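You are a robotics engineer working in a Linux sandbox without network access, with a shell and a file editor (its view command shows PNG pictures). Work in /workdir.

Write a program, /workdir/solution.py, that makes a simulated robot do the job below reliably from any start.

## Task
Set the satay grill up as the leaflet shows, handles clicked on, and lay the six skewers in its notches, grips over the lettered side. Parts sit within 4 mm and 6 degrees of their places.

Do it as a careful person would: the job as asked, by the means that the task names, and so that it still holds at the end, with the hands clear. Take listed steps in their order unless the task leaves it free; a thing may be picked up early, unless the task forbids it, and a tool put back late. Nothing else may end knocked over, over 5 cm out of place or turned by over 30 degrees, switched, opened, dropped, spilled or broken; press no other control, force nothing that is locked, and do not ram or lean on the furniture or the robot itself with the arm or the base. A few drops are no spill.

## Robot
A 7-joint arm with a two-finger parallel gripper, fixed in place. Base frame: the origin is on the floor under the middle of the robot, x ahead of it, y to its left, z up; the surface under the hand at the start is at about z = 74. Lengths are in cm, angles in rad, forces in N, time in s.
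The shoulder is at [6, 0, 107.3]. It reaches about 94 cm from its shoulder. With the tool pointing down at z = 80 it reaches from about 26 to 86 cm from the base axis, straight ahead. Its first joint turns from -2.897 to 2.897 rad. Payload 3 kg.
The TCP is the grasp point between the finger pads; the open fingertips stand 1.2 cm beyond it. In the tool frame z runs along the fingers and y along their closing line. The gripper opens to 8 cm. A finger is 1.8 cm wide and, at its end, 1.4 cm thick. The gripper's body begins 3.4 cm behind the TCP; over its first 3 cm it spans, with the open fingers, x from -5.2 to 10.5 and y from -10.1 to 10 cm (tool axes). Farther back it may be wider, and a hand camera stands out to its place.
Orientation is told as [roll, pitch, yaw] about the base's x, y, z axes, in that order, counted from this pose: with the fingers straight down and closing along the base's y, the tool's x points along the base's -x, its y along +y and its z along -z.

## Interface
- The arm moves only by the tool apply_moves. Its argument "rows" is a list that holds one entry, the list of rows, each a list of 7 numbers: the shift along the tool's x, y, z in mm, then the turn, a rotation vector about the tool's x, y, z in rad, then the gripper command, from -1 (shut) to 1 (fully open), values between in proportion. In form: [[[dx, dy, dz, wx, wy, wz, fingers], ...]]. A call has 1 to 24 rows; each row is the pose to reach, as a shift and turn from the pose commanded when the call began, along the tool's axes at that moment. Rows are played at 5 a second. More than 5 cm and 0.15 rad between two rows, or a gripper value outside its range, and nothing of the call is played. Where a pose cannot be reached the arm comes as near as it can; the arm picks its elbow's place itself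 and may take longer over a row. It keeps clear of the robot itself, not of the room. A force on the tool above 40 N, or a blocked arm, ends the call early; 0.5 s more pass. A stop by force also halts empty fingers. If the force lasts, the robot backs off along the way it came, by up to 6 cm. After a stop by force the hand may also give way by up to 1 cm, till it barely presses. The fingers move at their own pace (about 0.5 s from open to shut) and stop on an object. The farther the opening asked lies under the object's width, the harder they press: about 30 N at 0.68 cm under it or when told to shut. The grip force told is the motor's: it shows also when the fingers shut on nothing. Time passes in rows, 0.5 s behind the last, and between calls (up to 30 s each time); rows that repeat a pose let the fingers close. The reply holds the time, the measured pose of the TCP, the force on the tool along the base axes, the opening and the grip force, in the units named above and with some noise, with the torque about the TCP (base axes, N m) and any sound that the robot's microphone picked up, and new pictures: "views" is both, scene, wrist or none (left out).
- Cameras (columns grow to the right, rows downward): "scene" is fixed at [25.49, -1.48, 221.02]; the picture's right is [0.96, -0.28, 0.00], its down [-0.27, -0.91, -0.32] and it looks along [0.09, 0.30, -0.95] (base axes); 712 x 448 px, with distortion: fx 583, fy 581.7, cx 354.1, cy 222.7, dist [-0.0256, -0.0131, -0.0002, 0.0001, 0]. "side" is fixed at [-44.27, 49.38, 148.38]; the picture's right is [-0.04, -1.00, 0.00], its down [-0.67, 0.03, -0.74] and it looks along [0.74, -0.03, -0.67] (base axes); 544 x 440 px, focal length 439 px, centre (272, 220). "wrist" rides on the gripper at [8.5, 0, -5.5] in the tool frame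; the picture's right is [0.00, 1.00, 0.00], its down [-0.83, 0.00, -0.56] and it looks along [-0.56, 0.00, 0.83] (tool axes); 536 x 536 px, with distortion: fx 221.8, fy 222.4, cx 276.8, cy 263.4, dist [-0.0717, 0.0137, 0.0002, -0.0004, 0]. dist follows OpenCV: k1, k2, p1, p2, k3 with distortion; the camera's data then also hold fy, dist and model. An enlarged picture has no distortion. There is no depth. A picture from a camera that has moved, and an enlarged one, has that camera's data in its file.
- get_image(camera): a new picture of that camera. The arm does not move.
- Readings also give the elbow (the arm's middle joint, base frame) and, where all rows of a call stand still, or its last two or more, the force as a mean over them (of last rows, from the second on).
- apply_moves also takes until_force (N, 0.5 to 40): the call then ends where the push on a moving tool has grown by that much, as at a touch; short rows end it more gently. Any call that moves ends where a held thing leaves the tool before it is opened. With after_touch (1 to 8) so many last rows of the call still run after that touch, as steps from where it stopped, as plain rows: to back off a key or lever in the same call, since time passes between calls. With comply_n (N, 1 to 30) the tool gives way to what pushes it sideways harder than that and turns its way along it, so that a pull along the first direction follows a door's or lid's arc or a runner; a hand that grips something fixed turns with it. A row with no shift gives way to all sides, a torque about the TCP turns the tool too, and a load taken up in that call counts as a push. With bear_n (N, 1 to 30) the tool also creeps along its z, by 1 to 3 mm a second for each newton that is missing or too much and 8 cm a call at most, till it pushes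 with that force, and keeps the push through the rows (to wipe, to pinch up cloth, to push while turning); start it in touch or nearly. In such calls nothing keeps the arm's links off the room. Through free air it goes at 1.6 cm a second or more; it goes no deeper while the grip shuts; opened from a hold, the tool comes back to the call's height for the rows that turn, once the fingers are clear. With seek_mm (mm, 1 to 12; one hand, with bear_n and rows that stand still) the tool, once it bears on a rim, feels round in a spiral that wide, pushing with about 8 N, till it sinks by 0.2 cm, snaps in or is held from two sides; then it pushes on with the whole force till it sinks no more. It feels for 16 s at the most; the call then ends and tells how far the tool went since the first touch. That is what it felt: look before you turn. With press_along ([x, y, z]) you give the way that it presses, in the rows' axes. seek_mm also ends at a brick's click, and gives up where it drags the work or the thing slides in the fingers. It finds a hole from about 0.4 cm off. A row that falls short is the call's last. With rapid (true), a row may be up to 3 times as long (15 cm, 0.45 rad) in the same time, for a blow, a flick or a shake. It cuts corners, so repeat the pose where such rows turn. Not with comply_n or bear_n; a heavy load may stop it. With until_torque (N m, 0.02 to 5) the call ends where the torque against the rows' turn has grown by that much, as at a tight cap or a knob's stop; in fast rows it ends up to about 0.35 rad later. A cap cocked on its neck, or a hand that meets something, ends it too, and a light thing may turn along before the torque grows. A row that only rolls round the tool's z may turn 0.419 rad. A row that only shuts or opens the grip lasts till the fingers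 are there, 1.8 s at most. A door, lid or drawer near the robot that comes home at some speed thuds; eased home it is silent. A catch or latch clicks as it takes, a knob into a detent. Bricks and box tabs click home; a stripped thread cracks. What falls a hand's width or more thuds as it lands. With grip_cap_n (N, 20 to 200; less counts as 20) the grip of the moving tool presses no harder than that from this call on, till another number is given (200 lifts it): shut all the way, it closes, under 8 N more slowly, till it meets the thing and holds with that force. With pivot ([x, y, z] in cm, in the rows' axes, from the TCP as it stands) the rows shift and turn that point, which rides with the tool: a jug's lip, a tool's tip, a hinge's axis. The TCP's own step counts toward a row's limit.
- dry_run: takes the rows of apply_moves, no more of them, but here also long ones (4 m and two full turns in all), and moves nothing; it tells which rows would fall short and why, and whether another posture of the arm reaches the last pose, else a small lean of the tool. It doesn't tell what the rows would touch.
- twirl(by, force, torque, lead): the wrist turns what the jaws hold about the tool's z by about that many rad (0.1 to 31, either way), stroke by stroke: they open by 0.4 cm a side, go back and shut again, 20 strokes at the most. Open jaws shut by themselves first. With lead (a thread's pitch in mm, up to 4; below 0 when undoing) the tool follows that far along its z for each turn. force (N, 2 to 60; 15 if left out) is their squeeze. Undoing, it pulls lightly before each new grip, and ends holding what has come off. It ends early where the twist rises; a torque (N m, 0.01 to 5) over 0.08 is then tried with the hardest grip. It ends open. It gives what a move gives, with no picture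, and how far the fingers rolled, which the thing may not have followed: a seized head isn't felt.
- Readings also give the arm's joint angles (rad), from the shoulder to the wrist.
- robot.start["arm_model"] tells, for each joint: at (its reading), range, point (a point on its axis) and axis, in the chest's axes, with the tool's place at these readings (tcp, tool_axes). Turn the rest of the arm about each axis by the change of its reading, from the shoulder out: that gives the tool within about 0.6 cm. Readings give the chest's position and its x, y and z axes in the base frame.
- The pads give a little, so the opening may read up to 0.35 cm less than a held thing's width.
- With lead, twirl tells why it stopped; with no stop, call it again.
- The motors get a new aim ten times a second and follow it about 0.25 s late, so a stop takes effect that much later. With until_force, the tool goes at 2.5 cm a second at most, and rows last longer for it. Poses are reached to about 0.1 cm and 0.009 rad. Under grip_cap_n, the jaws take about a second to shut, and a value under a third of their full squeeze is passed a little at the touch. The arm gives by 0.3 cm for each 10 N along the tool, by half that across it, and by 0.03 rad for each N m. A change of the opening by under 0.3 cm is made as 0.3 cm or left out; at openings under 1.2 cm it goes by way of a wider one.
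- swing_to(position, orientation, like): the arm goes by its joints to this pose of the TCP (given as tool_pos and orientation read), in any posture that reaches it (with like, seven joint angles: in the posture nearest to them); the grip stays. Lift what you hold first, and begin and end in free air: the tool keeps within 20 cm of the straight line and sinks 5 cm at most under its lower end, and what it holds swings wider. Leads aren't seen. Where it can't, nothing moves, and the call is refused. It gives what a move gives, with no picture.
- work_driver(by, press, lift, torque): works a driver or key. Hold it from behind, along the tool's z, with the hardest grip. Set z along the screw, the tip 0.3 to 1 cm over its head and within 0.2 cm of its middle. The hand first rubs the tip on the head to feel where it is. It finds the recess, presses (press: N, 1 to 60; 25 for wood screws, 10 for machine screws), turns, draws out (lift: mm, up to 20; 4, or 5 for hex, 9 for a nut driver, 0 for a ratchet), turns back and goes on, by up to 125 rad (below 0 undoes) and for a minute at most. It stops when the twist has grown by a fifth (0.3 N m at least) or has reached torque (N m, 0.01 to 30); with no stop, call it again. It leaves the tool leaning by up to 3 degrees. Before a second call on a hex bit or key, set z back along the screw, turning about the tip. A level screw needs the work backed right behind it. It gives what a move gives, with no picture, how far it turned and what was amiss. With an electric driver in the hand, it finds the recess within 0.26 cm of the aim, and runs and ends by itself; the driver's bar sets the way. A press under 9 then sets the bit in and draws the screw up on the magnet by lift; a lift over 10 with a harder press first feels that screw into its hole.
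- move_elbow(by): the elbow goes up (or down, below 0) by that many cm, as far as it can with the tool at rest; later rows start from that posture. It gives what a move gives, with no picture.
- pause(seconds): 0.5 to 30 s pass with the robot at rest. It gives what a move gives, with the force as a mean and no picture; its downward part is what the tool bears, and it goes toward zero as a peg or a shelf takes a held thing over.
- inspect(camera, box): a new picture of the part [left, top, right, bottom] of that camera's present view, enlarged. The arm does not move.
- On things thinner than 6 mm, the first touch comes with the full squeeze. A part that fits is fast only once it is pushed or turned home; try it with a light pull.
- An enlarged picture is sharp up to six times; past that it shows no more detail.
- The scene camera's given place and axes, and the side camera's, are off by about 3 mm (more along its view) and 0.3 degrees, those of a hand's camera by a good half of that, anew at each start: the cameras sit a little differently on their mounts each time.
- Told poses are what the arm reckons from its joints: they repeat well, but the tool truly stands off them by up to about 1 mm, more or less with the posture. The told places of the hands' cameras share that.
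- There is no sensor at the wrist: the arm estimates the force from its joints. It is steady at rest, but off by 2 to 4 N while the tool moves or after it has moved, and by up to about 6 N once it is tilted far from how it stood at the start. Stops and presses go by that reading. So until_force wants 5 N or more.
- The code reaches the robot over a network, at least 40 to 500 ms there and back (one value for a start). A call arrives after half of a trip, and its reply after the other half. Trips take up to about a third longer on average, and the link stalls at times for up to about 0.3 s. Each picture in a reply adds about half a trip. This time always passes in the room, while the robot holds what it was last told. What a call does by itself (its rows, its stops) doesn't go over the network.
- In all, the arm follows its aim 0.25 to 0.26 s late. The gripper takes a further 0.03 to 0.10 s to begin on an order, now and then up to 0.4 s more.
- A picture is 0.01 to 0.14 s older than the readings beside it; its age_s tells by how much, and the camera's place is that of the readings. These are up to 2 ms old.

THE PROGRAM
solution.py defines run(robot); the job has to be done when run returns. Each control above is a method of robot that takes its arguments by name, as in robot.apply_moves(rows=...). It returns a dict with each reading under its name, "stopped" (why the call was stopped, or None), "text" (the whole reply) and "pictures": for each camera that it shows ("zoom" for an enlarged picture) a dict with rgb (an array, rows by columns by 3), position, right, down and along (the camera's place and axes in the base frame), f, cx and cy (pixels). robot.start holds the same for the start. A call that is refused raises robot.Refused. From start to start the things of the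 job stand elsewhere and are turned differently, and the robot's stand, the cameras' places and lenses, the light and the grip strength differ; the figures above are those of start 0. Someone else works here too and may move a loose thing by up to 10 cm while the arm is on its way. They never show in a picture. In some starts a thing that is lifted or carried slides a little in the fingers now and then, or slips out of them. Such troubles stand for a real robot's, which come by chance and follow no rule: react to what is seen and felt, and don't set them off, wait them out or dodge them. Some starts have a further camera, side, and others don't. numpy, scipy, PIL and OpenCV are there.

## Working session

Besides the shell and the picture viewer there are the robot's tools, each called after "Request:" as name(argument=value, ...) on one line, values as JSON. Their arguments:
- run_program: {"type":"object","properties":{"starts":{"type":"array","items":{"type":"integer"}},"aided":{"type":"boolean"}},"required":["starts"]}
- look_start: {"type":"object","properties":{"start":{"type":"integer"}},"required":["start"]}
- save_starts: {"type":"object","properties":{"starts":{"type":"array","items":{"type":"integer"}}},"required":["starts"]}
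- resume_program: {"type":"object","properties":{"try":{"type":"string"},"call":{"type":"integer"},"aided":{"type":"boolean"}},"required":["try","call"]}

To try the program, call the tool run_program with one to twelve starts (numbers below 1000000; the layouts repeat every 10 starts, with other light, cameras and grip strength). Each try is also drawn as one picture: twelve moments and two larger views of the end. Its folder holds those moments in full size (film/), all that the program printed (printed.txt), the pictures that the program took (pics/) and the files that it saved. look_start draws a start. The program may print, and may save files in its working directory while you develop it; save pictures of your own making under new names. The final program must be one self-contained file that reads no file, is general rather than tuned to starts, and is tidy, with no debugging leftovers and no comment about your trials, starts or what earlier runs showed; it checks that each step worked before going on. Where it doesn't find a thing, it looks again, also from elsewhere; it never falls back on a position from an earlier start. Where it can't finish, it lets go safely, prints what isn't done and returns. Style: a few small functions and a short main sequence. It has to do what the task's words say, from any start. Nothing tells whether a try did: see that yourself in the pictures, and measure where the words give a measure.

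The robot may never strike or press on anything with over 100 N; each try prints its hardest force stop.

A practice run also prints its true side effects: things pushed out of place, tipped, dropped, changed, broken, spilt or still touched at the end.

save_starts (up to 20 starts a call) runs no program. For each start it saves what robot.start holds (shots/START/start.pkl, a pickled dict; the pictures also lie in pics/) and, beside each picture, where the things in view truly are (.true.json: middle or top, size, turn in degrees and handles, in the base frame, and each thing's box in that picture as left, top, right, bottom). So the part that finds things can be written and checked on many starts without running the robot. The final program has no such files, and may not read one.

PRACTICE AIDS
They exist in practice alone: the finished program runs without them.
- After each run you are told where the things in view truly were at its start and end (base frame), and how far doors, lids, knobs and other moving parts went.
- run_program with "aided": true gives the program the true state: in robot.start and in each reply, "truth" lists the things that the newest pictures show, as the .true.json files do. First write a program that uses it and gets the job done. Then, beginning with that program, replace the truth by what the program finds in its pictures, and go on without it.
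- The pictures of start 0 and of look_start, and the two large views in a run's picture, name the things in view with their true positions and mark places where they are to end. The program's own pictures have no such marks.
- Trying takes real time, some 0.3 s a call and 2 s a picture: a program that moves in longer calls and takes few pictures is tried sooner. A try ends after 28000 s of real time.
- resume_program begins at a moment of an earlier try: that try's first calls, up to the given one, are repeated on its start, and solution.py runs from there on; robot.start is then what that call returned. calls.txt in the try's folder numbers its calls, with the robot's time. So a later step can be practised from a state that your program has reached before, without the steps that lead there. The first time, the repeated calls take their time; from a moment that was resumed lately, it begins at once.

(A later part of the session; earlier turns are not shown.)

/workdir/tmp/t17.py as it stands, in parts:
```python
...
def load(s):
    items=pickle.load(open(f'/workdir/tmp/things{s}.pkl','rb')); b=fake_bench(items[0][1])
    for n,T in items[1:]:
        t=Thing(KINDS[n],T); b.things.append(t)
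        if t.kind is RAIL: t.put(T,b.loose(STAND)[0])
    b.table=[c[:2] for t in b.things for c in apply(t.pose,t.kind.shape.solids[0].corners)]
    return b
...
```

Request:
run_program(starts=[370,371,372,373,374,375,376,377,378,379])

```text
start 370: the program ran to its end; ended at 660 s after 498 calls; force stops 1, the hardest at 40 N; side effects: none; picture: runs/102_start370/film.png
truly, at the start (base frame, cm): grill firebox middle [39.8, 41.1, 79.1], turned -46.0 degrees; fire grate middle [20.2, 57.0, 76.2], turned 46.0 degrees; charcoal log middle [9.3, 65.1, 75.7], turned 103.0 degrees; charcoal log middle [36.2, 80.6, 75.7], turned 87.0 degrees; charcoal log middle [12.3, 75.1, 75.7], turned -147.0 degrees; charcoal log middle [23.5, 80.1, 75.7], turned 25.0 degrees; notched rail middle [27.5, 29.0, 76.3], turned -41.0 degrees; notched rail middle [30.4, 32.3, 76.3], turned -41.0 degrees; shrimp skewer middle [47.5, 7.2, 75.4], turned -123.0 degrees; vegetable skewer middle [72.4, 19.7, 75.6], turned -150.0 degrees; shrimp skewer middle [56.6, 9.7, 75.5], turned 45.0 degrees; shrimp skewer middle [60.2, 13.3, 75.5], turned 45.0 degrees; vegetable skewer middle [67.7, 38.6, 74.8], turned -143.0 degrees; shrimp skewer middle [63.8, 16.9, 75.5], turned 45.0 degrees; grill handle middle [-5.2, 65.8, 75.2], turned -88.0 degrees; grill handle middle [3.4, 53.8, 75.2], turned 150.0 degrees
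truly, at the end (base frame, cm): grill firebox middle [39.8, 41.1, 79.1], turned -46.0 degrees; fire grate middle [39.7, 41.2, 80.4], turned -46.0 degrees; charcoal log middle [33.2, 47.8, 80.5], turned 134.0 degrees; charcoal log middle [42.4, 38.4, 80.5], turned 135.0 degrees; charcoal log middle [46.3, 34.4, 80.5], turned -45.0 degrees; charcoal log middle [37.0, 44.0, 80.5], turned -47.0 degrees; notched rail middle [35.4, 36.7, 84.0], turned -46.0 degrees; notched rail middle [44.2, 45.6, 84.0], turned -46.0 degrees; shrimp skewer middle [30.4, 47.5, 85.0], turned -45.0 degrees; vegetable skewer middle [33.4, 44.4, 85.0], turned -46.0 degrees; shrimp skewer middle [36.6, 41.1, 85.0], turned -46.0 degrees; shrimp skewer middle [39.8, 37.9, 85.0], turned -45.0 degrees; vegetable skewer middle [42.7, 34.5, 85.0], turned -45.0 degrees; shrimp skewer middle [46.0, 31.5, 85.0], turned -45.0 degrees; grill handle middle [51.2, 29.4, 81.7], turned -47.0 degrees; grill handle middle [28.4, 52.8, 81.7], turned 134.0 degrees

start 371: the program ran to its end; ended at 705 s after 523 calls; force stops 0; side effects: none; picture: runs/102_start371/film.png
truly, at the start (base frame, cm): grill firebox middle [55.6, 33.3, 79.1], turned -47.0 degrees; fire grate middle [35.1, 54.7, 76.2], turned 60.0 degrees; charcoal log middle [18.4, 62.1, 75.7], turned -41.0 degrees; charcoal log middle [37.6, 77.8, 75.7], turned -71.0 degrees; charcoal log middle [22.8, 72.0, 75.7], turned 49.0 degrees; charcoal log middle [55.1, 50.7, 75.7], turned -134.0 degrees; notched rail middle [42.3, 22.3, 76.3], turned -46.0 degrees; notched rail middle [45.4, 25.4, 76.3], turned -46.0 degrees; shrimp skewer middle [64.1, -4.0, 75.1], turned -128.0 degrees; vegetable skewer middle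 [81.6, 13.4, 75.6], turned 45.0 degrees; shrimp skewer middle [70.7, 2.6, 75.5], turned 45.0 degrees; shrimp skewer middle [74.4, 6.2, 75.5], turned 45.0 degrees; vegetable skewer middle [86.1, 15.3, 75.6], turned -132.0 degrees; shrimp skewer middle [78.0, 9.8, 75.5], turned 45.0 degrees; grill handle middle [9.9, 56.2, 75.2], turned 31.0 degrees; grill handle middle [18.1, 44.9, 75.2], turned 59.0 degrees
truly, at the end (base frame, cm): grill firebox middle [55.6, 33.3, 79.1], turned -47.0 degrees; fire grate middle [55.6, 33.3, 80.4], turned -47.0 degrees; charcoal log middle [49.2, 40.1, 80.5], turned -47.0 degrees; charcoal log middle [58.2, 30.5, 80.5], turned -47.0 degrees; charcoal log middle [61.9, 26.5, 80.5], turned -47.0 degrees; charcoal log middle [53.0, 36.2, 80.5], turned 132.0 degrees; notched rail middle [51.0, 29.1, 84.0], turned -47.0 degrees; notched rail middle [60.2, 37.7, 84.0], turned -48.0 degrees; shrimp skewer middle [46.2, 40.1, 85.0], turned -48.0 degrees; vegetable skewer middle [58.3, 26.8, 85.0], turned -47.0 degrees; shrimp skewer middle [52.3, 33.4, 85.0], turned -47.0 degrees; shrimp skewer middle [55.3, 30.1, 85.0], turned -47.0 degrees; vegetable skewer middle [49.4, 36.7, 85.0], turned -47.0 degrees; shrimp skewer middle [61.4, 23.5, 85.0], turned -47.0 degrees; grill handle middle [66.6, 21.3, 81.7], turned -47.0 degrees; grill handle middle [44.6, 45.3, 81.7], turned -48.0 degrees

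start 372: the program ran to its end; ended at 806 s after 544 calls; force stops 0; side effects: none; picture: runs/102_start372/film.png
truly, at the start (base frame, cm): grill firebox middle [46.8, 34.4, 79.1], turned -51.0 degrees; fire grate middle [28.2, 53.8, 76.2], turned 49.0 degrees; charcoal log middle [5.3, 55.6, 75.7], turned -61.0 degrees; charcoal log middle [43.1, 79.4, 75.7], turned -140.0 degrees; charcoal log middle [37.4, 74.4, 75.7], turned -138.0 degrees; charcoal log middle [58.0, 48.3, 75.7], turned 3.0 degrees; notched rail middle [37.1, 17.5, 76.3], turned -50.0 degrees; notched rail middle [40.5, 20.3, 76.3], turned -50.0 degrees; shrimp skewer middle [58.3, -5.4, 75.1], turned -142.0 degrees; vegetable skewer middle [75.6, 11.9, 75.6], turned 40.0 degrees; shrimp skewer middle [63.8, 2.1, 75.5], turned 40.0 degrees; shrimp skewer middle [67.7, 5.4, 75.5], turned 40.0 degrees; vegetable skewer middle [72.3, 37.4, 74.8], turned -136.0 degrees; shrimp skewer middle [71.7, 8.6, 75.5], turned 40.0 degrees; grill handle middle [16.0, 39.3, 75.2], turned 79.0 degrees; grill handle middle [17.9, 60.5, 75.2], turned 118.0 degrees
truly, at the end (base frame, cm): grill firebox middle [46.8, 34.4, 79.1], turned -51.0 degrees; fire grate middle [46.9, 34.4, 80.4], turned -51.0 degrees; charcoal log middle [41.1, 41.8, 80.5], turned 128.0 degrees; charcoal log middle [49.3, 31.3, 80.5], turned 129.0 degrees; charcoal log middle [44.4, 37.4, 80.5], turned 128.0 degrees; charcoal log middle [52.7, 27.1, 80.5], turned -51.0 degrees; notched rail middle [41.9, 30.5, 84.0], turned -51.0 degrees; notched rail middle [51.7, 38.4, 84.0], turned -51.0 degrees; shrimp skewer middle [52.0, 24.2, 85.0], turned -52.0 degrees; vegetable skewer middle [40.7, 38.2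, 85.0], turned -51.0 degrees; shrimp skewer middle [37.9, 41.7, 85.0], turned -51.0 degrees; shrimp skewer middle [43.5, 34.7, 85.0], turned -51.0 degrees; vegetable skewer middle [49.3, 27.7, 85.0], turned -51.0 degrees; shrimp skewer middle [46.3, 31.2, 85.0], turned -51.0 degrees; grill handle middle [36.7, 47.1, 81.7], turned -51.0 degrees; grill handle middle [57.0, 21.6, 81.7], turned 128.0 degrees
Trying again: the shrimp skewer is not where it was

start 373: the program ran to its end; ended at 709 s after 502 calls; force stops 0; side effects: none; picture: runs/102_start373/film.png
truly, at the start (base frame, cm): grill firebox middle [52.0, 14.6, 79.1], turned -92.0 degrees; fire grate middle [53.0, 41.7, 76.2], turned 0.0 degrees; charcoal log middle [44.6, 60.5, 75.7], turned -143.0 degrees; charcoal log middle [71.4, 31.9, 75.7], turned 77.0 degrees; charcoal log middle [56.3, 57.8, 75.7], turned -175.0 degrees; charcoal log middle [66.7, 57.7, 75.7], turned 74.0 degrees; notched rail middle [35.3, 18.3, 76.3], turned -91.0 degrees; notched rail middle [39.7, 18.2, 76.3], turned -91.0 degrees; shrimp skewer middle [36.0, -12.8, 75.5], turned 2.0 degrees; vegetable skewer middle [69.2, 13.7, 74.8], turned -163.0 degrees; shrimp skewer middle [42.3, -18.3, 75.5], turned -3.0 degrees; shrimp skewer middle [47.4, -18.5, 75.5], turned -3.0 degrees; vegetable skewer middle [60.3, -21.4, 75.6], turned 2.0 degrees; shrimp skewer middle [52.5, -18.7, 75.5], turned -3.0 degrees; grill handle middle [34.5, 48.6, 75.2], turned -21.0 degrees; grill handle middle [33.1, 63.1, 75.2], turned 53.0 degrees
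truly, at the end (base frame, cm): grill firebox middle [52.0, 14.6, 79.1], turned -92.0 degrees; fire grate middle [52.0, 14.6, 80.4], turned -92.0 degrees; charcoal log middle [52.4, 23.9, 80.5], turned 88.0 degrees; charcoal log middle [51.7, 5.3, 80.5], turned -92.0 degrees; charcoal log middle [52.1, 18.5, 80.5], turned 88.0 degrees; charcoal log middle [52.0, 10.8, 80.5], turned -92.0 degrees; notched rail middle [45.7, 14.9, 84.0], turned -92.0 degrees; notched rail middle [58.4, 14.6, 84.0], turned -92.0 degrees; shrimp skewer middle [50.1, 25.9, 85.0], turned -91.0 degrees; vegetable skewer middle [49.6, 7.9, 85.0], turned -91.0 degrees; shrimp skewer middle [49.8, 17.0, 85.0], turned -92.0 degrees; shrimp skewer middle [49.6, 12.5, 85.0], turned -92.0 degrees; vegetable skewer middle [49.8, 21.4, 85.0], turned -91.0 degrees; shrimp skewer middle [49.4, 3.5, 85.0], turned -91.0 degrees; grill handle middle [52.5, 30.9, 81.7], turned -91.0 degrees; grill handle middle [51.6, -1.7, 81.7], turned -92.0 degrees

start 374: the program ran to its end; ended at 611 s after 465 calls; force stops 0; side effects: none; picture: runs/102_start374/film.png
truly, at the start (base frame, cm): grill firebox middle [58.7, 22.5, 79.1], turned -41.0 degrees; fire grate middle [37.7, 39.0, 76.2], turned 48.0 degrees; charcoal log middle [16.9, 55.0, 75.7], turned -80.0 degrees; charcoal log middle [42.0, 71.8, 75.7], turned -67.0 degrees; charcoal log middle [33.5, 63.1, 75.7], turned 123.0 degrees; charcoal log middle [29.2, 50.2, 75.7], turned -68.0 degrees; notched rail middle [42.2, 8.3, 76.3], turned -49.0 degrees; notched rail middle [45.5, 11.2, 76.3], turned -49.0 degrees; shrimp skewer middle [61.3, -14.3, 75.2], turned -135.0 degrees; vegetable skewer middle [82.6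, -1.9, 75.6], turned 45.0 degrees; shrimp skewer middle [71.8, -12.7, 75.5], turned 45.0 degrees; shrimp skewer middle [75.4, -9.1, 75.5], turned 45.0 degrees; vegetable skewer middle [86.2, 1.7, 75.6], turned 45.0 degrees; shrimp skewer middle [79.0, -5.5, 75.5], turned 45.0 degrees; grill handle middle [13.9, 40.1, 75.2], turned -78.0 degrees; grill handle middle [25.9, 24.2, 75.2], turned -106.0 degrees
truly, at the end (base frame, cm): grill firebox middle [58.7, 22.5, 79.1], turned -41.0 degrees; fire grate middle [58.7, 22.4, 80.4], turned 139.0 degrees; charcoal log middle [65.8, 16.3, 80.5], turned -41.0 degrees; charcoal log middle [61.6, 20.0, 80.5], turned -41.0 degrees; charcoal log middle [55.9, 25.0, 80.5], turned 139.0 degrees; charcoal log middle [51.6, 28.6, 80.5], turned -41.0 degrees; notched rail middle [62.9, 27.2, 84.0], turned -41.0 degrees; notched rail middle [54.5, 17.8, 84.0], turned -41.0 degrees; shrimp skewer middle [48.7, 28.1, 85.0], turned -41.0 degrees; vegetable skewer middle [52.1, 25.2, 85.0], turned -41.0 degrees; shrimp skewer middle [55.4, 22.1, 85.0], turned -41.0 degrees; shrimp skewer middle [58.8, 19.3, 85.0], turned -41.0 degrees; vegetable skewer middle [62.2, 16.4, 85.0], turned -41.0 degrees; shrimp skewer middle [65.7, 13.4, 85.0], turned -41.0 degrees; grill handle middle [71.0, 11.9, 81.7], turned -41.0 degrees; grill handle middle [46.4, 33.2, 81.7], turned 139.0 degrees

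start 375: the program ran to its end; ended at 764 s after 501 calls; force stops 0; side effects: none; picture: runs/102_start375/film.png
truly, at the start (base frame, cm): grill firebox middle [47.7, 41.4, 79.1], turned -40.0 degrees; fire grate middle [31.5, 60.9, 76.2], turned 46.0 degrees; charcoal log middle [5.0, 70.5, 75.7], turned -13.0 degrees; charcoal log middle [19.4, 74.0, 75.7], turned -112.0 degrees; charcoal log middle [51.2, 59.7, 75.7], turned -41.0 degrees; charcoal log middle [44.1, 78.2, 75.7], turned -141.0 degrees; notched rail middle [33.6, 29.8, 76.3], turned -44.0 degrees; notched rail middle [36.6, 33.0, 76.3], turned -44.0 degrees; shrimp skewer middle [60.2, 1.9, 75.5], turned 45.0 degrees; vegetable skewer middle [74.5, 16.4, 75.6], turned 45.0 degrees; shrimp skewer middle [63.8, 5.6, 75.5], turned 45.0 degrees; shrimp skewer middle [67.3, 9.2, 75.5], turned 45.0 degrees; vegetable skewer middle [82.7, 22.6, 75.4], turned -103.0 degrees; shrimp skewer middle [70.9, 12.8, 75.5], turned 45.0 degrees; grill handle middle [9.2, 56.0, 75.2], turned 76.0 degrees; grill handle middle [18.1, 43.9, 75.2], turned 54.0 degrees
truly, at the end (base frame, cm): grill firebox middle [47.7, 41.4, 79.1], turned -40.0 degrees; fire grate middle [47.7, 41.4, 80.4], turned -40.0 degrees; charcoal log middle [40.5, 47.3, 80.5], turned -40.0 degrees; charcoal log middle [44.7, 43.9, 80.5], turned 140.0 degrees; charcoal log middle [54.8, 35.5, 80.5], turned -40.0 degrees; charcoal log middle [50.6, 38.9, 80.5], turned 140.0 degrees; notched rail middle [43.6, 36.7, 84.0], turned -40.0 degrees; notched rail middle [51.7, 46.4, 84.0], turned -40.0 degrees; shrimp skewer middle [37.6, 46.9, 85.0], turned -40.0 degrees; vegetable skewer middle [51.3, 35.4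, 85.0], turned -40.0 degrees; shrimp skewer middle [44.4, 41.0, 85.0], turned -40.0 degrees; shrimp skewer middle [47.9, 38.2, 85.0], turned -40.0 degrees; vegetable skewer middle [41.0, 44.1, 85.0], turned -40.0 degrees; shrimp skewer middle [54.8, 32.5, 85.0], turned -40.0 degrees; grill handle middle [35.2, 51.9, 81.7], turned -40.0 degrees; grill handle middle [60.2, 31.0, 81.7], turned -40.0 degrees
Trying again: the handle is not where it was

start 376: the program ran to its end; ended at 1604 s after 727 calls; force stops 0; side effects: sg skewer0 on the floor; picture: runs/102_start376/film.png
truly, at the start (base frame, cm): grill firebox middle [41.5, 40.5, 79.1], turned -42.0 degrees; fire grate middle [22.1, 59.9, 76.2], turned 45.0 degrees; charcoal log middle [3.5, 70.9, 75.7], turned -31.0 degrees; charcoal log middle [16.2, 75.3, 75.7], turned -101.0 degrees; charcoal log middle [37.6, 74.4, 75.7], turned -124.0 degrees; charcoal log middle [25.2, 83.9, 75.7], turned 138.0 degrees; notched rail middle [26.3, 30.0, 76.3], turned -47.0 degrees; notched rail middle [29.5, 33.0, 76.3], turned -47.0 degrees; shrimp skewer middle [50.6, 1.2, 75.2], turned 38.0 degrees; vegetable skewer middle [67.2, 19.7, 75.6], turned 47.0 degrees; shrimp skewer middle [56.7, 8.5, 75.5], turned 47.0 degrees; shrimp skewer middle [60.2, 12.2, 75.5], turned 47.0 degrees; vegetable skewer middle [62.1, 40.7, 74.8], turned -116.0 degrees; shrimp skewer middle [63.7, 16.0, 75.5], turned 47.0 degrees; grill handle middle [2.3, 54.5, 75.2], turned 54.0 degrees; grill handle middle [10.6, 44.1, 75.2], turned 67.0 degrees
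truly, at the end (base frame, cm): grill firebox middle [41.5, 40.5, 79.1], turned -42.0 degrees; fire grate middle [41.4, 40.5, 80.4], turned -43.0 degrees; charcoal log middle [34.6, 46.8, 80.5], turned -43.0 degrees; charcoal log middle [48.4, 34.2, 80.5], turned 137.0 degrees; charcoal log middle [38.6, 43.1, 80.5], turned 138.0 degrees; charcoal log middle [44.3, 38.0, 80.5], turned 138.0 degrees; notched rail middle [37.3, 35.9, 84.0], turned -42.0 degrees; notched rail middle [45.8, 45.1, 84.0], turned -42.0 degrees; shrimp skewer middle [31.2, -22.2, 1.7], turned 108.0 degrees; vegetable skewer middle [34.9, 43.4, 85.0], turned -43.0 degrees; shrimp skewer middle [31.5, 46.3, 85.0], turned -42.0 degrees; shrimp skewer middle [38.2, 40.3, 85.0], turned -43.0 degrees; vegetable skewer middle [45.0, 34.1, 85.0], turned -43.0 degrees; shrimp skewer middle [41.5, 37.3, 85.0], turned -43.0 degrees; grill handle middle [53.5, 29.5, 81.7], turned -43.0 degrees; grill handle middle [29.4, 51.5, 81.7], turned -43.0 degrees
Trying again: the arm was stopped on its way (stopped in row 3: the held thing left the tool; the commanded pose is now the measured one)
Trying again: the arm was stopped on its way (stopped in row 7: the held thing left the tool; the commanded pose is now the measured one)
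Trying again: no shrimp skewer was found
Trying again: no shrimp skewer was found
Trying again: no shrimp skewer was found
Trying again: no shrimp skewer was found
Trying again: no shrimp skewer was found
Trying again: no shrimp skewer was found
Trying again: no shrimp skewer was found
Stopped: no shrimp skewer was found. Not in place: shrimp skewer

start 377: the program ran to its end; ended at 745 s after 517 calls; force stops 0; side effects: none; picture: runs/102_start377/film.png
truly, at the start (base frame, cm): grill firebox middle [41.3, 49.9, 79.1], turned -36.0 degrees; fire grate middle [19.9, 65.1, 76.2], turned 44.0 degrees; charcoal log middle [-0.3, 80.8, 75.7], turned 137.0 degrees; charcoal log middle [16.7, 78.6, 75.7], turned 50.0 degrees; charcoal log middle [45.9, 65.3, 75.7], turned -144.0 degrees; charcoal log middle [30.0, 83.1, 75.7], turned 132.0 degrees; notched rail middle [28.7, 35.7, 76.3], turned -45.0 degrees; notched rail middle [31.8, 38.8, 76.3], turned -45.0 degrees; shrimp skewer middle [46.1, 13.1, 74.7], turned 46.0 degrees; vegetable skewer middle [68.1, 29.3, 75.6], turned 51.0 degrees; shrimp skewer middle [58.3, 13.1, 75.5], turned -129.0 degrees; shrimp skewer middle [61.7, 21.4, 75.5], turned 51.0 degrees; vegetable skewer middle [74.7, 31.7, 75.6], turned -138.0 degrees; shrimp skewer middle [64.9, 25.4, 75.5], turned 51.0 degrees; grill handle middle [2.3, 64.5, 75.2], turned 83.0 degrees; grill handle middle [10.4, 48.2, 75.2], turned -137.0 degrees
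truly, at the end (base frame, cm): grill firebox middle [41.3, 49.9, 79.1], turned -36.0 degrees; fire grate middle [41.3, 49.8, 80.4], turned -36.0 degrees; charcoal log middle [48.8, 44.3, 80.5], turned -36.0 degrees; charcoal log middle [33.7, 55.4, 80.5], turned -36.0 degrees; charcoal log middle [38.2, 52.2, 80.5], turned 144.0 degrees; charcoal log middle [44.4, 47.7, 80.5], turned 143.0 degrees; notched rail middle [44.9, 55.0, 84.0], turned -36.0 degrees; notched rail middle [37.5, 44.8, 84.0], turned -36.0 degrees; shrimp skewer middle [30.8, 54.6, 85.0], turned -36.0 degrees; vegetable skewer middle [34.4, 52.0, 85.0], turned -36.0 degrees; shrimp skewer middle [38.1, 49.4, 85.0], turned -36.0 degrees; shrimp skewer middle [41.6, 46.6, 85.0], turned -36.0 degrees; vegetable skewer middle [45.3, 44.0, 85.0], turned -36.0 degrees; shrimp skewer middle [48.9, 41.4, 85.0], turned -36.0 degrees; grill handle middle [28.2, 59.5, 81.7], turned -37.0 degrees; grill handle middle [54.4, 40.2, 81.7], turned 143.0 degrees
Trying again: the arm was stopped on its way (stopped in row 3: the held thing left the tool; the commanded pose is now the measured one)

start 378: the program ran to its end; ended at 696 s after 512 calls; force stops 0; side effects: none; picture: runs/102_start378/film.png
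truly, at the start (base frame, cm): grill firebox middle [60.0, 15.6, 79.1], turned -94.0 degrees; fire grate middle [58.0, 41.7, 76.2], turned 0.0 degrees; charcoal log middle [49.2, 54.0, 75.7], turned 0.0 degrees; charcoal log middle [55.0, 53.1, 75.7], turned -2.0 degrees; charcoal log middle [62.1, 55.5, 75.7], turned -3.0 degrees; charcoal log middle [73.2, 54.7, 75.7], turned -147.0 degrees; notched rail middle [41.4, 18.0, 76.3], turned -98.0 degrees; notched rail middle [45.8, 17.5, 76.3], turned -98.0 degrees; shrimp skewer middle [40.8, -17.7, 75.5], turned -1.0 degrees; vegetable skewer middle [61.2, -17.9, 75.6], turned -1.0 degrees; shrimp skewer middle [45.9, -17.8, 75.5], turned -1.0 degrees; shrimp skewer middle [51.0, -17.8, 75.5], turned -1.0 degrees; vegetable skewer middle [83.1, -12.5, 74.8], turned 163.0 degrees; shrimp skewer middle [56.1, -17.9, 75.5], turned -1.0 degrees; grill handle middle [57.9, 66.7, 75.2], turned 100.0 degrees; grill handle middle [40.5, 49.2, 75.2], turned 0.0 degrees
truly, at the end (base frame, cm): grill firebox middle [60.0, 15.6, 79.1], turned -94.0 degrees; fire grate middle [60.0, 15.6, 80.4], turned -94.0 degrees; charcoal log middle [60.7, 24.9, 80.5], turned -94.0 degrees; charcoal log middle [59.4, 6.2, 80.5], turned -94.0 degrees; charcoal log middle [60.2, 19.5, 80.5], turned -94.0 degrees; charcoal log middle [59.7, 11.7, 80.5], turned 86.0 degrees; notched rail middle [66.4, 15.2, 84.0], turned -94.0 degrees; notched rail middle [53.8, 16.0, 84.0], turned -94.0 degrees; shrimp skewer middle [58.4, 27.0, 85.0], turned -94.0 degrees; vegetable skewer middle [58.2, 22.5, 85.0], turned -94.0 degrees; shrimp skewer middle [57.8, 18.0, 85.0], turned -94.0 degrees; shrimp skewer middle [57.5, 13.5, 85.0], turned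 -94.0 degrees; vegetable skewer middle [57.3, 9.0, 85.0], turned -94.0 degrees; shrimp skewer middle [57.0, 4.5, 85.0], turned -94.0 degrees; grill handle middle [58.9, -0.7, 81.7], turned 86.0 degrees; grill handle middle [61.2, 31.8, 81.7], turned -94.0 degrees

start 379: the program ran to its end; ended at 784 s after 521 calls; force stops 0; side effects: none; picture: runs/102_start379/film.png
truly, at the start (base frame, cm): grill firebox middle [39.6, 45.7, 79.1], turned 137.0 degrees; fire grate middle [15.9, 58.4, 76.2], turned 41.0 degrees; charcoal log middle [-11.6, 60.9, 75.7], turned 38.0 degrees; charcoal log middle [-1.9, 75.0, 75.7], turned 41.0 degrees; charcoal log middle [35.2, 78.9, 75.7], turned 78.0 degrees; charcoal log middle [17.1, 80.9, 75.7], turned -49.0 degrees; notched rail middle [23.8, 24.9, 76.3], turned -44.0 degrees; notched rail middle [26.9, 28.0, 76.3], turned -44.0 degrees; shrimp skewer middle [46.9, 5.8, 75.5], turned 45.0 degrees; vegetable skewer middle [61.2, 20.3, 75.6], turned 45.0 degrees; shrimp skewer middle [50.5, 9.4, 75.5], turned 45.0 degrees; shrimp skewer middle [54.0, 13.0, 75.5], turned 45.0 degrees; vegetable skewer middle [75.8, 29.5, 74.9], turned 101.0 degrees; shrimp skewer middle [57.6, 16.7, 75.5], turned 45.0 degrees; grill handle middle [6.2, 63.3, 75.2], turned 143.0 degrees; grill handle middle [21.5, 41.7, 75.2], turned -137.0 degrees
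truly, at the end (base frame, cm): grill firebox middle [39.6, 45.7, 79.1], turned 137.0 degrees; fire grate middle [39.7, 45.8, 80.4], turned 136.0 degrees; charcoal log middle [46.4, 39.3, 80.5], turned 136.0 degrees; charcoal log middle [32.9, 52.1, 80.5], turned 137.0 degrees; charcoal log middle [36.8, 48.3, 80.5], turned 136.0 degrees; charcoal log middle [42.5, 43.2, 80.5], turned 137.0 degrees; notched rail middle [35.4, 41.1, 84.0], turned -43.0 degrees; notched rail middle [44.0, 50.3, 84.0], turned -43.0 degrees; shrimp skewer middle [49.4, 39.7, 85.0], turned 137.0 degrees; vegetable skewer middle [46.1, 42.8, 85.0], turned 137.0 degrees; shrimp skewer middle [42.8, 45.8, 85.0], turned 137.0 degrees; shrimp skewer middle [39.6, 48.9, 85.0], turned 137.0 degrees; vegetable skewer middle [36.4, 52.1, 85.0], turned 137.0 degrees; shrimp skewer middle [33.0, 55.1, 85.0], turned 137.0 degrees; grill handle middle [51.4, 34.5, 81.7], turned -43.0 degrees; grill handle middle [27.7, 56.9, 81.7], turned -43.0 degrees
```

```bash
cd /workdir; ls runs/102_start376 runs/102_start376/film; cat runs/102_start376/printed.txt | head -5; ls runs/102_start376/pics | tr '\n' ' ' | cut -c1-3000; ls tmp/*.py | tr '\n' ' ' | cut -c1-100; ls tmp | grep -i -E "score|sc"
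```

```text
runs/102_start376:
calls.txt
film
film.png
pics
printed.txt
solution.py

runs/102_start376/film:
00_0s.png
01_121s.png
02_497s.png
03_776s.png
04_985s.png
05_1182s.png
06_1209s.png
07_1303s.png
08_1392s.png
09_1482s.png
10_1580s.png
11_1604s.png
Trying again: the arm was stopped on its way (stopped in row 3: the held thing left the tool; the commanded pose is now the measured one)
Trying again: the arm was stopped on its way (stopped in row 7: the held thing left the tool; the commanded pose is now the measured one)
Trying again: no shrimp skewer was found
Trying again: no shrimp skewer was found
Trying again: no shrimp skewer was found
000_scene.json 000_scene.png 000_side.json 000_side.png 000_wrist.json 000_wrist.png 001_scene.json 001_scene.png 002_wrist.json 002_wrist.png 005_wrist.json 005_wrist.png 009_wrist.json 009_wrist.png 013_wrist.json 013_wrist.png 016_wrist.json 016_wrist.png 025_wrist.json 025_wrist.png 026_scene.json 026_scene.png 028_wrist.json 028_wrist.png 029_scene.json 029_scene.png 033_wrist.json 033_wrist.png 035_wrist.json 035_wrist.png 043_wrist.json 043_wrist.png 045_wrist.json 045_wrist.png 048_wrist.json 048_wrist.png 061_wrist.json 061_wrist.png 063_wrist.json 063_wrist.png 071_wrist.json 071_wrist.png 073_wrist.json 073_wrist.png 075_wrist.json 075_wrist.png 088_wrist.json 088_wrist.png 090_wrist.json 090_wrist.png 098_wrist.json 098_wrist.png 100_wrist.json 100_wrist.png 106_wrist.json 106_wrist.png 111_wrist.json 111_wrist.png 115_wrist.json 115_wrist.png 117_wrist.json 117_wrist.png 127_wrist.json 127_wrist.png 129_wrist.json 129_wrist.png 135_wrist.json 135_wrist.png 140_wrist.json 140_wrist.png 144_wrist.json 144_wrist.png 146_wrist.json 146_wrist.png 153_wrist.json 153_wrist.png 155_wrist.json 155_wrist.png 160_wrist.json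 160_wrist.png 166_wrist.json 166_wrist.png 169_wrist.json 169_wrist.png 171_wrist.json 171_wrist.png 180_wrist.json 180_wrist.png 182_wrist.json 182_wrist.png 191_wrist.json 191_wrist.png 193_wrist.json 193_wrist.png 199_wrist.json 199_wrist.png 207_wrist.json 207_wrist.png 211_wrist.json 211_wrist.png 213_wrist.json 213_wrist.png 222_wrist.json 222_wrist.png 224_wrist.json 224_wrist.png 234_wrist.json 234_wrist.png 236_wrist.json 236_wrist.png 241_wrist.json 241_wrist.png 250_wrist.json 250_wrist.png 253_wrist.json 253_wrist.png 255_wrist.json 255_wrist.png 269_wrist.json 269_wrist.png 271_wrist.json 271_wrist.png 280_wrist.json 280_wrist.png 282_wrist.json 282_wrist.png 295_wrist.json 295_wrist.png 301_wrist.json 301_wrist.png 304_wrist.json 304_wrist.png 306_wrist.json 306_wrist.png 316_wrist.json 316_wrist.png 318_wrist.json 318_wrist.png 333_wrist.json 333_wrist.png 338_wrist.json 338_wrist.png 340_wrist.json 340_wrist.png 344_wrist.json 344_wrist.png 346_wrist.json 346_wrist.png 361_wrist.json 361_wrist.png 363_wrist.json 363_wrist.png 371_wrist.json 371_wrist.png 373_wrist.json 373_wrist.png 377_wrist.json 377_wrist.png 383_wrist.json 383_wrist.png 386_wrist.json 386_wrist.png 388_wrist.json 388_wrist.png 400_wrist.json 400_wrist.png 403_wrist.json 403_wrist.png 405_wrist.json 405_wrist.png 409_wrist.json 409_wrist.png 410_scene.json 410_scene.png 413_wrist.json 413_wrist.png 414_scene.json 414_scene.png 417_wrist.json 417_wrist.png 418_scene.json 418_scene.png 421_wrist.json 421_wrist.png 422_scene.json 422_scene.png 424_wrist.json 424_wrist.png 425_scene.json 425_scene.png 429_wrist.json 429_wrist.png 431_wrist.json 431_wrist.png 438_wrist.json 438_wrist.png 440_wrist.json 440_wrist.png 445_wrist.json 445_wrist.png 450_wrist.json 450_wrist.png 453_wrist.json 453_wrist.png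 455_wrist.json 455_wrist.png 463_wrist.json 
tmp/chain.py tmp/dev.py tmp/devtail.py tmp/e1.py tmp/e10.py tmp/e11.py tmp/e2.py tmp/e3.py tmp/e4.py
```

View /workdir/runs/102_start376/film.png

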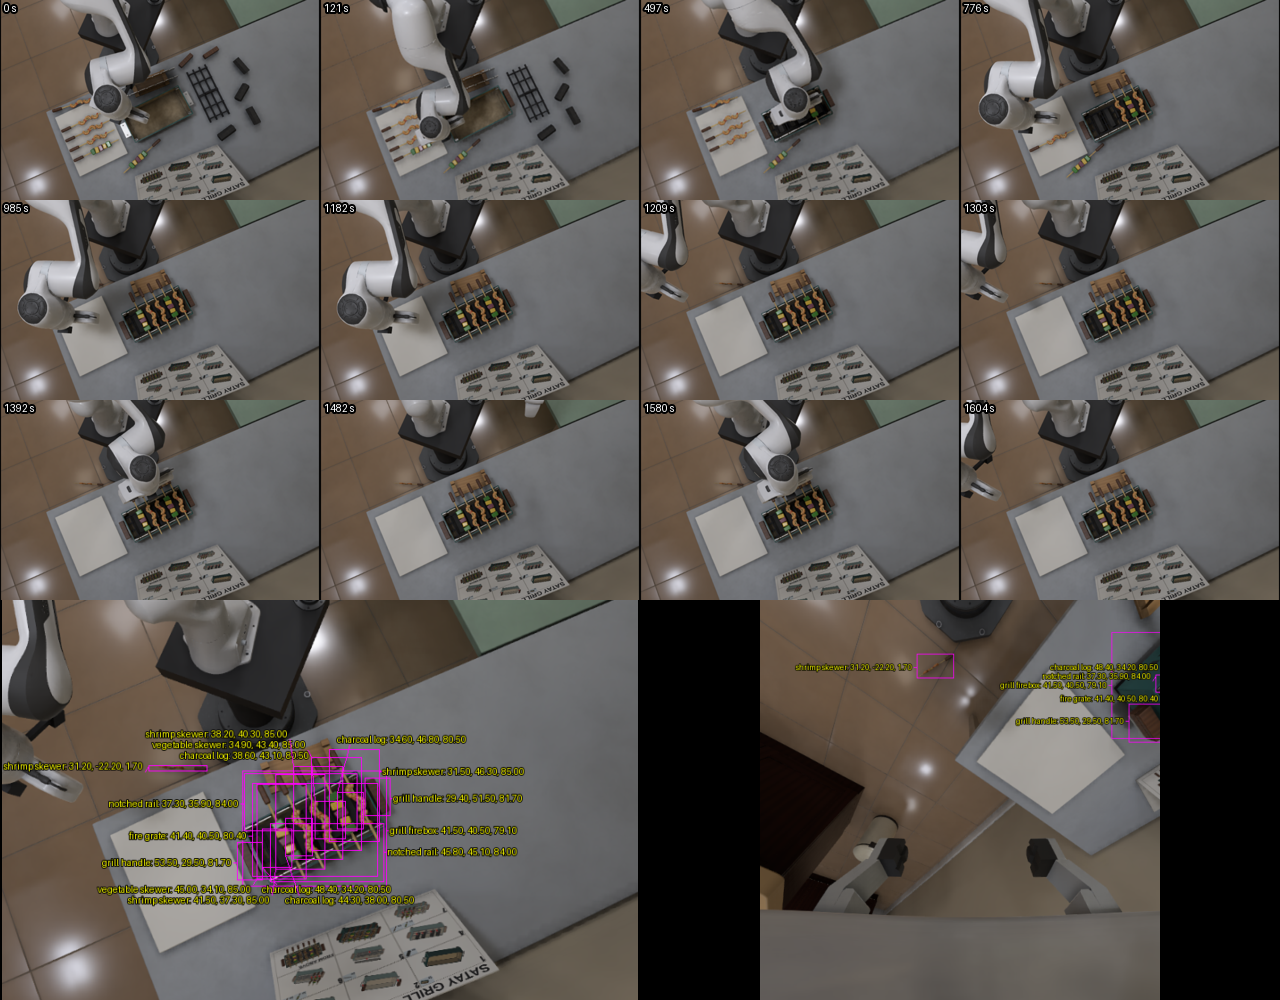

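```bash
cd /workdir; sed -n 383,402p runs/102_start376/calls.txt | tr '\n' ';'; python - <<'EOF'
import json,cv2,numpy as np
d='/workdir/runs/102_start376/pics/'
ims=[]
for n in ('025_wrist','386_wrist','388_wrist','400_wrist','403_wrist','405_wrist'):
    j=json.load(open(d+n+'.json')); print(n,{k:np.round(j[k],2).tolist() for k in ('position','down','along')})
    im=cv2.imread(d+n+'.png'); cv2.putText(im,n,(5,20),0,0.7,(0,255,255),2); ims.append(im)
cv2.imwrite('/workdir/tmp/v.png',np.vstack([np.hstack(ims[:3]),np.hstack(ims[3:])]))
EOF
```

```text
383 593.2 s get_image;384 597.2 s apply_moves;385 597.3 s get_image;386 597.5 s get_image;387 629.5 s apply_moves;388 630.4 s apply_moves;389 630.5 s get_image;390 632.0 s apply_moves;391 632.2 s get_image;392 633.7 s apply_moves;393 635.3 s apply_moves;394 636.7 s apply_moves;395 638.0 s apply_moves;396 643.4 s apply_moves;397 644.5 s apply_moves;398 644.5 s get_image;399 645.7 s apply_moves;400 645.8 s get_image;401 646.9 s apply_moves;402 647.7 s apply_moves;025_wrist {'position': [47.53, 12.98, 115.66], 'down': [0.79, 0.25, 0.56], 'along': [0.54, 0.16, -0.83]}
386_wrist {'position': [62.27, -13.65, 89.87], 'down': [-0.5, 0.64, 0.58], 'along': [-0.36, 0.45, -0.81]}
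388_wrist {'position': [62.38, -13.6, 84.58], 'down': [-0.5, 0.64, 0.58], 'along': [-0.36, 0.46, -0.81]}
400_wrist {'position': [45.27, 14.55, 101.66], 'down': [0.27, -0.78, 0.56], 'along': [0.19, -0.53, -0.83]}
403_wrist {'position': [39.52, -4.96, 101.59], 'down': [0.65, 0.51, 0.56], 'along': [0.44, 0.35, -0.83]}
405_wrist {'position': [59.96, -3.91, 101.49], 'down': [-0.69, 0.45, 0.56], 'along': [-0.48, 0.3, -0.83]}
```

View /workdir/tmp/v.png

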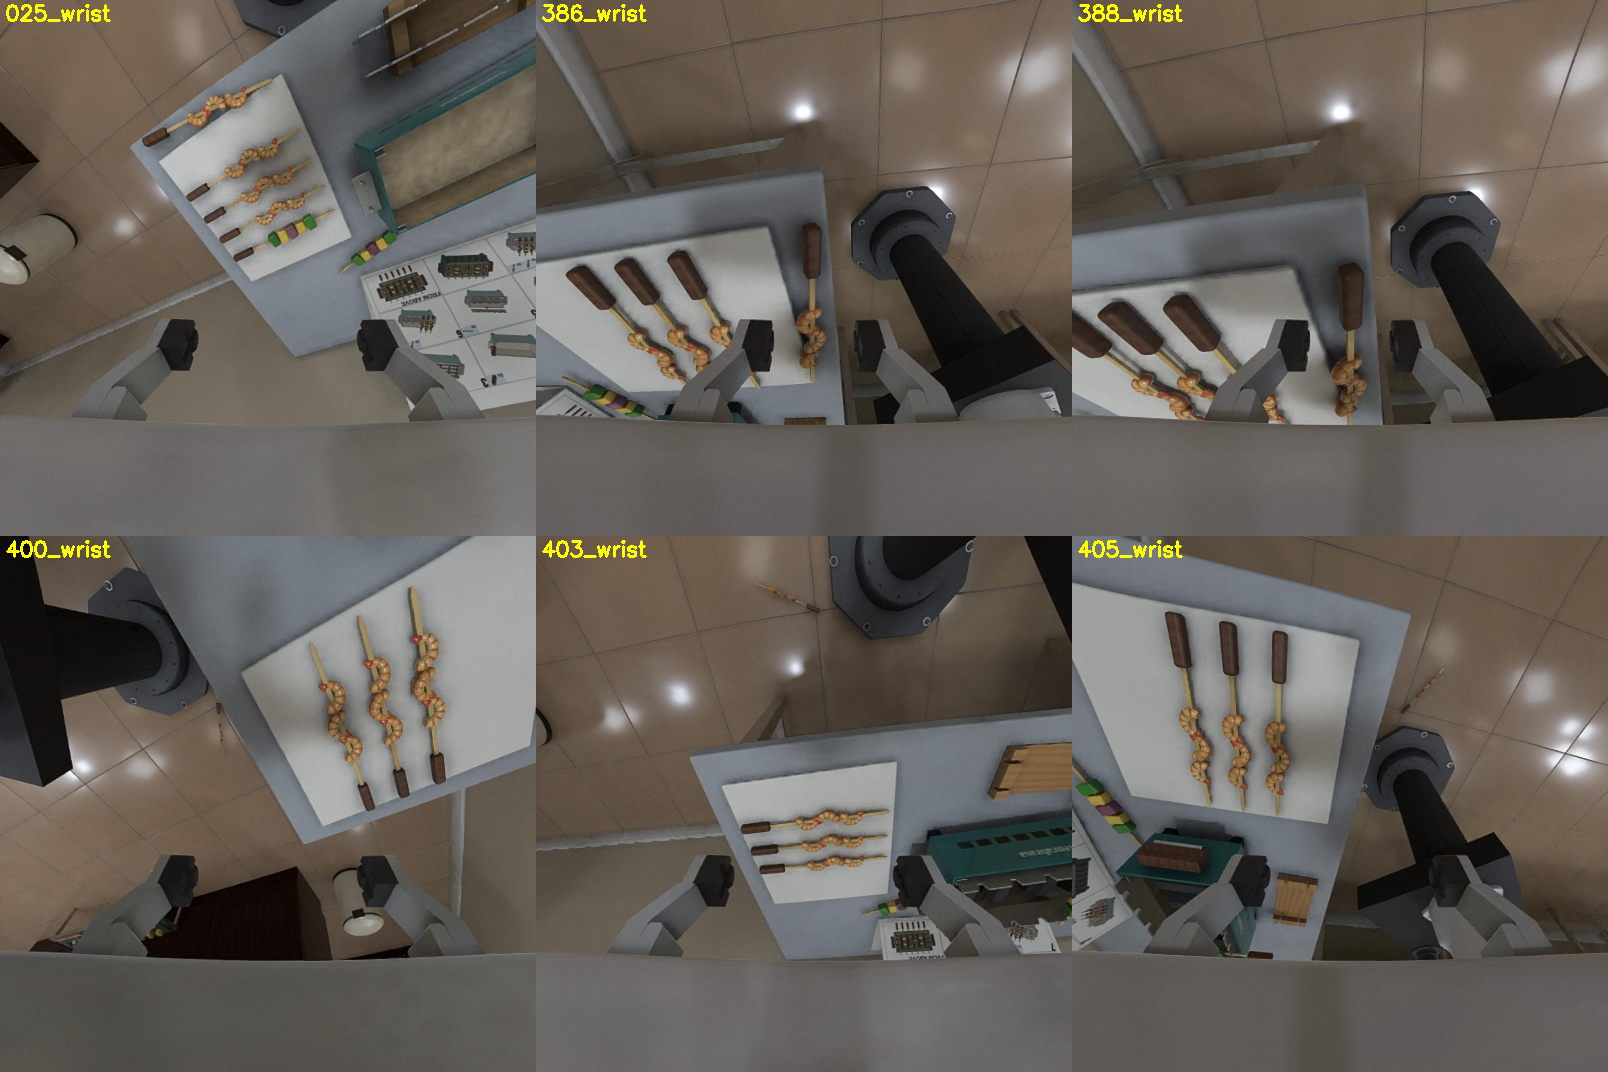

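```bash
cd /workdir; cat > tmp/score.py <<'EOF'
import numpy as np,sys
# per start: box x y yaw | grate | 4 logs | 2 rails | 6 skewers (s v s s v s) | 2 handles, each x y yaw
N=4.5*(np.arange(6)-2.5)
G=[[(0,0)]]+[[(x,0) for x in(-9.3,-3.9,3.9,9.3)]]*4+[[(0,-6.32),(0,6.32)]]*2+[[(N[i],-2.4) for i in range(6) if (i%3==1)==v] for v in (0,1,0,0,1,0)]+[[(-16.3,0),(16.3,0)]]*2
names=['grate']+['log']*4+['rail']*2+['skewer']*6+['handle']*2
for line in sys.stdin:
    if not line.strip(): continue
    n,*v=line.replace('|',' ').split(); v=np.array(v,float).reshape(-1,3); b,P=v[0],v[1:]; a=np.radians(b[2]); R=np.array([[np.cos(a),np.sin(a)],[-np.sin(a),np.cos(a)]])
    E=[];seen=set()
    for p,g,k in zip(P,G,names):
        q=R@(p[:2]-b[:2]); e,t=min((np.hypot(*(q-t)),t) for t in g); per=360 if k=='skewer' else 180; seen.add((k,t))
        E.append((e,abs((p[2]-b[2]+per/2)%per-per/2),k))
    print(n,'places filled',len(seen),'worst %.2f cm (%s), %.0f deg'%(max(E)[0],max(E)[2],max(e[1] for e in E)))
EOF
python tmp/score.py <<'EOF'
370 39.8 41.1 -46|39.7 41.2 -46|33.2 47.8 134 42.4 38.4 135 46.3 34.4 -45 37.0 44.0 -47|35.4 36.7 -46 44.2 45.6 -46|30.4 47.5 -45 33.4 44.4 -46 36.6 41.1 -46 39.8 37.9 -45 42.7 34.5 -45 46.0 31.5 -45|51.2 29.4 -47 28.4 52.8 134
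371 55.6 33.3 -47|55.6 33.3 -47|49.2 40.1 -47 58.2 30.5 -47 61.9 26.5 -47 53.0 36.2 132|51.0 29.1 -47 60.2 37.7 -48|46.2 40.1 -48 58.3 26.8 -47 52.3 33.4 -47 55.3 30.1 -47 49.4 36.7 -47 61.4 23.5 -47|66.6 21.3 -47 44.6 45.3 -48
372 46.8 34.4 -51|46.9 34.4 -51|41.1 41.8 128 49.3 31.3 129 44.4 37.4 128 52.7 27.1 -51|41.9 30.5 -51 51.7 38.4 -51|52.0 24.2 -52 40.7 38.2 -51 37.9 41.7 -51 43.5 34.7 -51 49.3 27.7 -51 46.3 31.2 -51|36.7 47.1 -51 57.0 21.6 128
373 52.0 14.6 -92|52.0 14.6 -92|52.4 23.9 88 51.7 5.3 -92 52.1 18.5 88 52.0 10.8 -92|45.7 14.9 -92 58.4 14.6 -92|50.1 25.9 -91 49.6 7.9 -91 49.8 17.0 -92 49.6 12.5 -92 49.8 21.4 -91 49.4 3.5 -91|52.5 30.9 -91 51.6 -1.7 -92
374 58.7 22.5 -41|58.7 22.4 139|65.8 16.3 -41 61.6 20.0 -41 55.9 25.0 139 51.6 28.6 -41|62.9 27.2 -41 54.5 17.8 -41|48.7 28.1 -41 52.1 25.2 -41 55.4 22.1 -41 58.8 19.3 -41 62.2 16.4 -41 65.7 13.4 -41|71.0 11.9 -41 46.4 33.2 139
375 47.7 41.4 -40|47.7 41.4 -40|40.5 47.3 -40 44.7 43.9 140 54.8 35.5 -40 50.6 38.9 140|43.6 36.7 -40 51.7 46.4 -40|37.6 46.9 -40 51.3 35.4 -40 44.4 41.0 -40 47.9 38.2 -40 41.0 44.1 -40 54.8 32.5 -40|35.2 51.9 -40 60.2 31.0 -40
377 41.3 49.9 -36|41.3 49.8 -36|48.8 44.3 -36 33.7 55.4 -36 38.2 52.2 144 44.4 47.7 143|44.9 55.0 -36 37.5 44.8 -36|30.8 54.6 -36 34.4 52.0 -36 38.1 49.4 -36 41.6 46.6 -36 45.3 44.0 -36 48.9 41.4 -36|28.2 59.5 -37 54.4 40.2 143
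378 60.0 15.6 -94|60.0 15.6 -94|60.7 24.9 -94 59.4 6.2 -94 60.2 19.5 -94 59.7 11.7 86|66.4 15.2 -94 53.8 16.0 -94|58.4 27.0 -94 58.2 22.5 -94 57.8 18.0 -94 57.5 13.5 -94 57.3 9.0 -94 57.0 4.5 -94|58.9 -0.7 86 61.2 31.8 -94
379 39.6 45.7 137|39.7 45.8 136|46.4 39.3 136 32.9 52.1 137 36.8 48.3 136 42.5 43.2 137|35.4 41.1 -43 44.0 50.3 -43|49.4 39.7 137 46.1 42.8 137 42.8 45.8 137 39.6 48.9 137 36.4 52.1 137 33.0 55.1 137|51.4 34.5 -43 27.7 56.9 -43
EOF
```

```text
370 places filled 15 worst 0.19 cm (skewer), 1 deg
371 places filled 15 worst 0.21 cm (skewer), 1 deg
372 places filled 15 worst 0.23 cm (log), 1 deg
373 places filled 15 worst 0.24 cm (skewer), 1 deg
374 places filled 15 worst 0.15 cm (log), 0 deg
375 places filled 15 worst 0.20 cm (skewer), 0 deg
377 places filled 15 worst 0.15 cm (handle), 1 deg
378 places filled 15 worst 0.18 cm (skewer), 0 deg
379 places filled 15 worst 0.17 cm (log), 1 deg
```

```bash
cd /workdir; sed -n 80,140p tmp/devtail.py; for f in $(grep -l "FORCED DROP" runs/*/log.txt); do echo "$(echo $f | cut -d/ -f2) $(grep 'FORCED DROP' $f | awk '{printf "%s,", substr($5,1,4)}') $(grep END $f | tail -1 | awk '{print $5}')"; done | grep -v "^09[3-7]" | tr '\n' ';' | cut -c1-3500
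```

```text
    b = DEV.get('bench')
    if not b: return None
    ix = lambda t: b.things.index(t) if t in b.things else None
    return dict(things=[(t.kind.name, t.place.tolist(), ix(t.holder)) for t in b.things], held=ix(b.held), grip=b.grip.tolist() if b.held else None, centre=b.centre.tolist())
def dev_drops(plan):
    """plan: {kind name: list of row numbers after the pick at which the fingers open}"""
    follow = Arm.follow; count = {'rows': 0, 'held': None}
    def dropping(arm, path, **options):
        b = DEV.get('bench'); held = b and b.held
        if held is not count['held']: count.update(rows=0, held=held)
        rows = plan.get(held.kind.name.split()[-1]) if held else None
        if rows and not options and arm.reply['finger_force'] > 2.5:
            k = rows[0] - count['rows']; count['rows'] += len(path)
            if k < len(path):
                rows.pop(0); k = max(k, 0); tool = arm.tool; path = path[:k + 3][:24]
                grip = lambda i: (arm.asked_opening if i < k else min(arm.opening + 1.0, 8)) / 4 - 1
                arm.reply = arm.robot.apply_moves(rows=[[[*(step_between(tool, T) * [10, 10, 10, 1, 1, 1]).tolist(), grip(i)] for i, T in enumerate(path)]])
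                DEV['calls'] += 1; note('FORCED DROP', held.kind, path[k])
                follow(arm, [arm.tool] * 2); return False
        return follow(arm, path, **options)
    Arm.follow = dropping
def dev_dice(robot):
    return np.random.default_rng(int(robot.start['pictures']['wrist']['rgb'].sum()))
def dev_adopt(robot):
    """Build the state afresh in the middle of a job: the box by sight, the rest from the truth."""
    class R: start = dict(robot.start, pictures={'wrist': 0, 'scene': 0}, arm_model={'point': [0, [6.0, 0, 0]]}, **{'chest position': [0, 0, 107.3]})
    b = Bench(R); b.arm.robot = robot; b.arm.reply = robot.pause(seconds=0.5); dev_start(robot, b)
    b.arm.asked_opening = 8; b.arm.rise(25); b.arm.look('scene'); tr = DEV['truth']
    b.box.put([true_pose(t)[1] for t in tr if 'firebox' in t['name']][0]); b.things, b.centre = [b.box], b.box.pose[:3, 3].copy()
    b.feel_rim = lambda: 84.05; views = b.measure_box()
    for t in tr:
        kind, T = true_pose(t)
        seat = [s for s in SEATS if s.kind is kind and distance(b.box.pose @ s.place, T) < 1]
        if seat:
            b.things.append(Thing(kind, seat[0].place, b.box, seat[0]))
            b.missing = [m for m in b.missing if m is not next((m for m in b.missing if m.kind is kind), None)]
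    b.search(views)
    b.things = [t for t in b.things if t.kind is not RAIL or t.seat]
    note('ADOPTED', [t.kind.name for t in b.things], [t.kind.name for t in b.missing])
    return b
def dev_rails(arm, tag):
    r = arm.robot.get_image(camera='side'); DEV['calls'] += 1
    note(tag, 'opening', arm.opening, 'force', arm.reply['finger_force'], [(t['centre'], t['yaw'], t['tilt']) for t in r['truth'] if 'rail' in t['name'] and t['centre'][2] < 82])
026_start60 hand,hand,rail, ;026_start61 hand,hand,rail, ;026_start62 hand,hand,rail, ;026_start63 hand,hand,rail, ;026_start64 hand,hand,rail, ;026_start65 hand,hand,rail, ;026_start67 hand,hand,rail, ;026_start69 hand,hand,rail, ;045_start20 hand,hand, 0),;045_start21 hand,hand, 0),;045_start22 hand,hand, 0),;045_start23 hand,hand, 0),;045_start24 hand,hand, 0),;045_start25 hand,hand, 0),;045_start26 hand,hand, 0),;045_start27 hand,hand, 0),;045_start28 hand,hand, 0),;045_start29 hand,hand, 0),;046_start20 hand,hand, 2),;046_start21 hand,hand, 0),;046_start22 hand,hand, 0),;046_start23 hand,hand, 0),;046_start24 hand,hand, 0),;046_start25 hand,hand, 0),;046_start26 hand,hand, 0),;046_start27 hand,hand, 0),;046_start28 hand,hand, 0),;046_start29 hand,hand, 0),;058_start20 rail, 0),;058_start21 rail, 0),;058_start22 rail, 90),;058_start23 rail, 0),;058_start24 rail, 0),;058_start25 rail, 0),;058_start26 rail, 0),;058_start27 rail, 16),;058_start28 rail, 4),;058_start29 rail, 0),;059_start130 rail,shri,shri, 12.07;059_start131 rail,vege,shri, 4.77;059_start132 rail,vege,vege, 3.57;059_start133 rail,vege,shri, 4.61;059_start134 rail, 44.35;059_start135 rail,shri, 22.44;059_start136 rail,vege,shri, 42.95;059_start137 rail, 44.92;059_start138 rail,shri,shri, 0.18;059_start139 rail,vege,shri, 0.36;080_start210 rail,rail, 43.98;080_start211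 rail,rail, 42.41;080_start212 rail,rail, 45.60;080_start214 rail,rail, 44.35;080_start215 rail,rail, 46.51;080_start216 rail,rail, 42.95;080_start217 rail,rail, 43.80;080_start218 rail,rail, 43.63;080_start219 rail,rail, 43.77;
```

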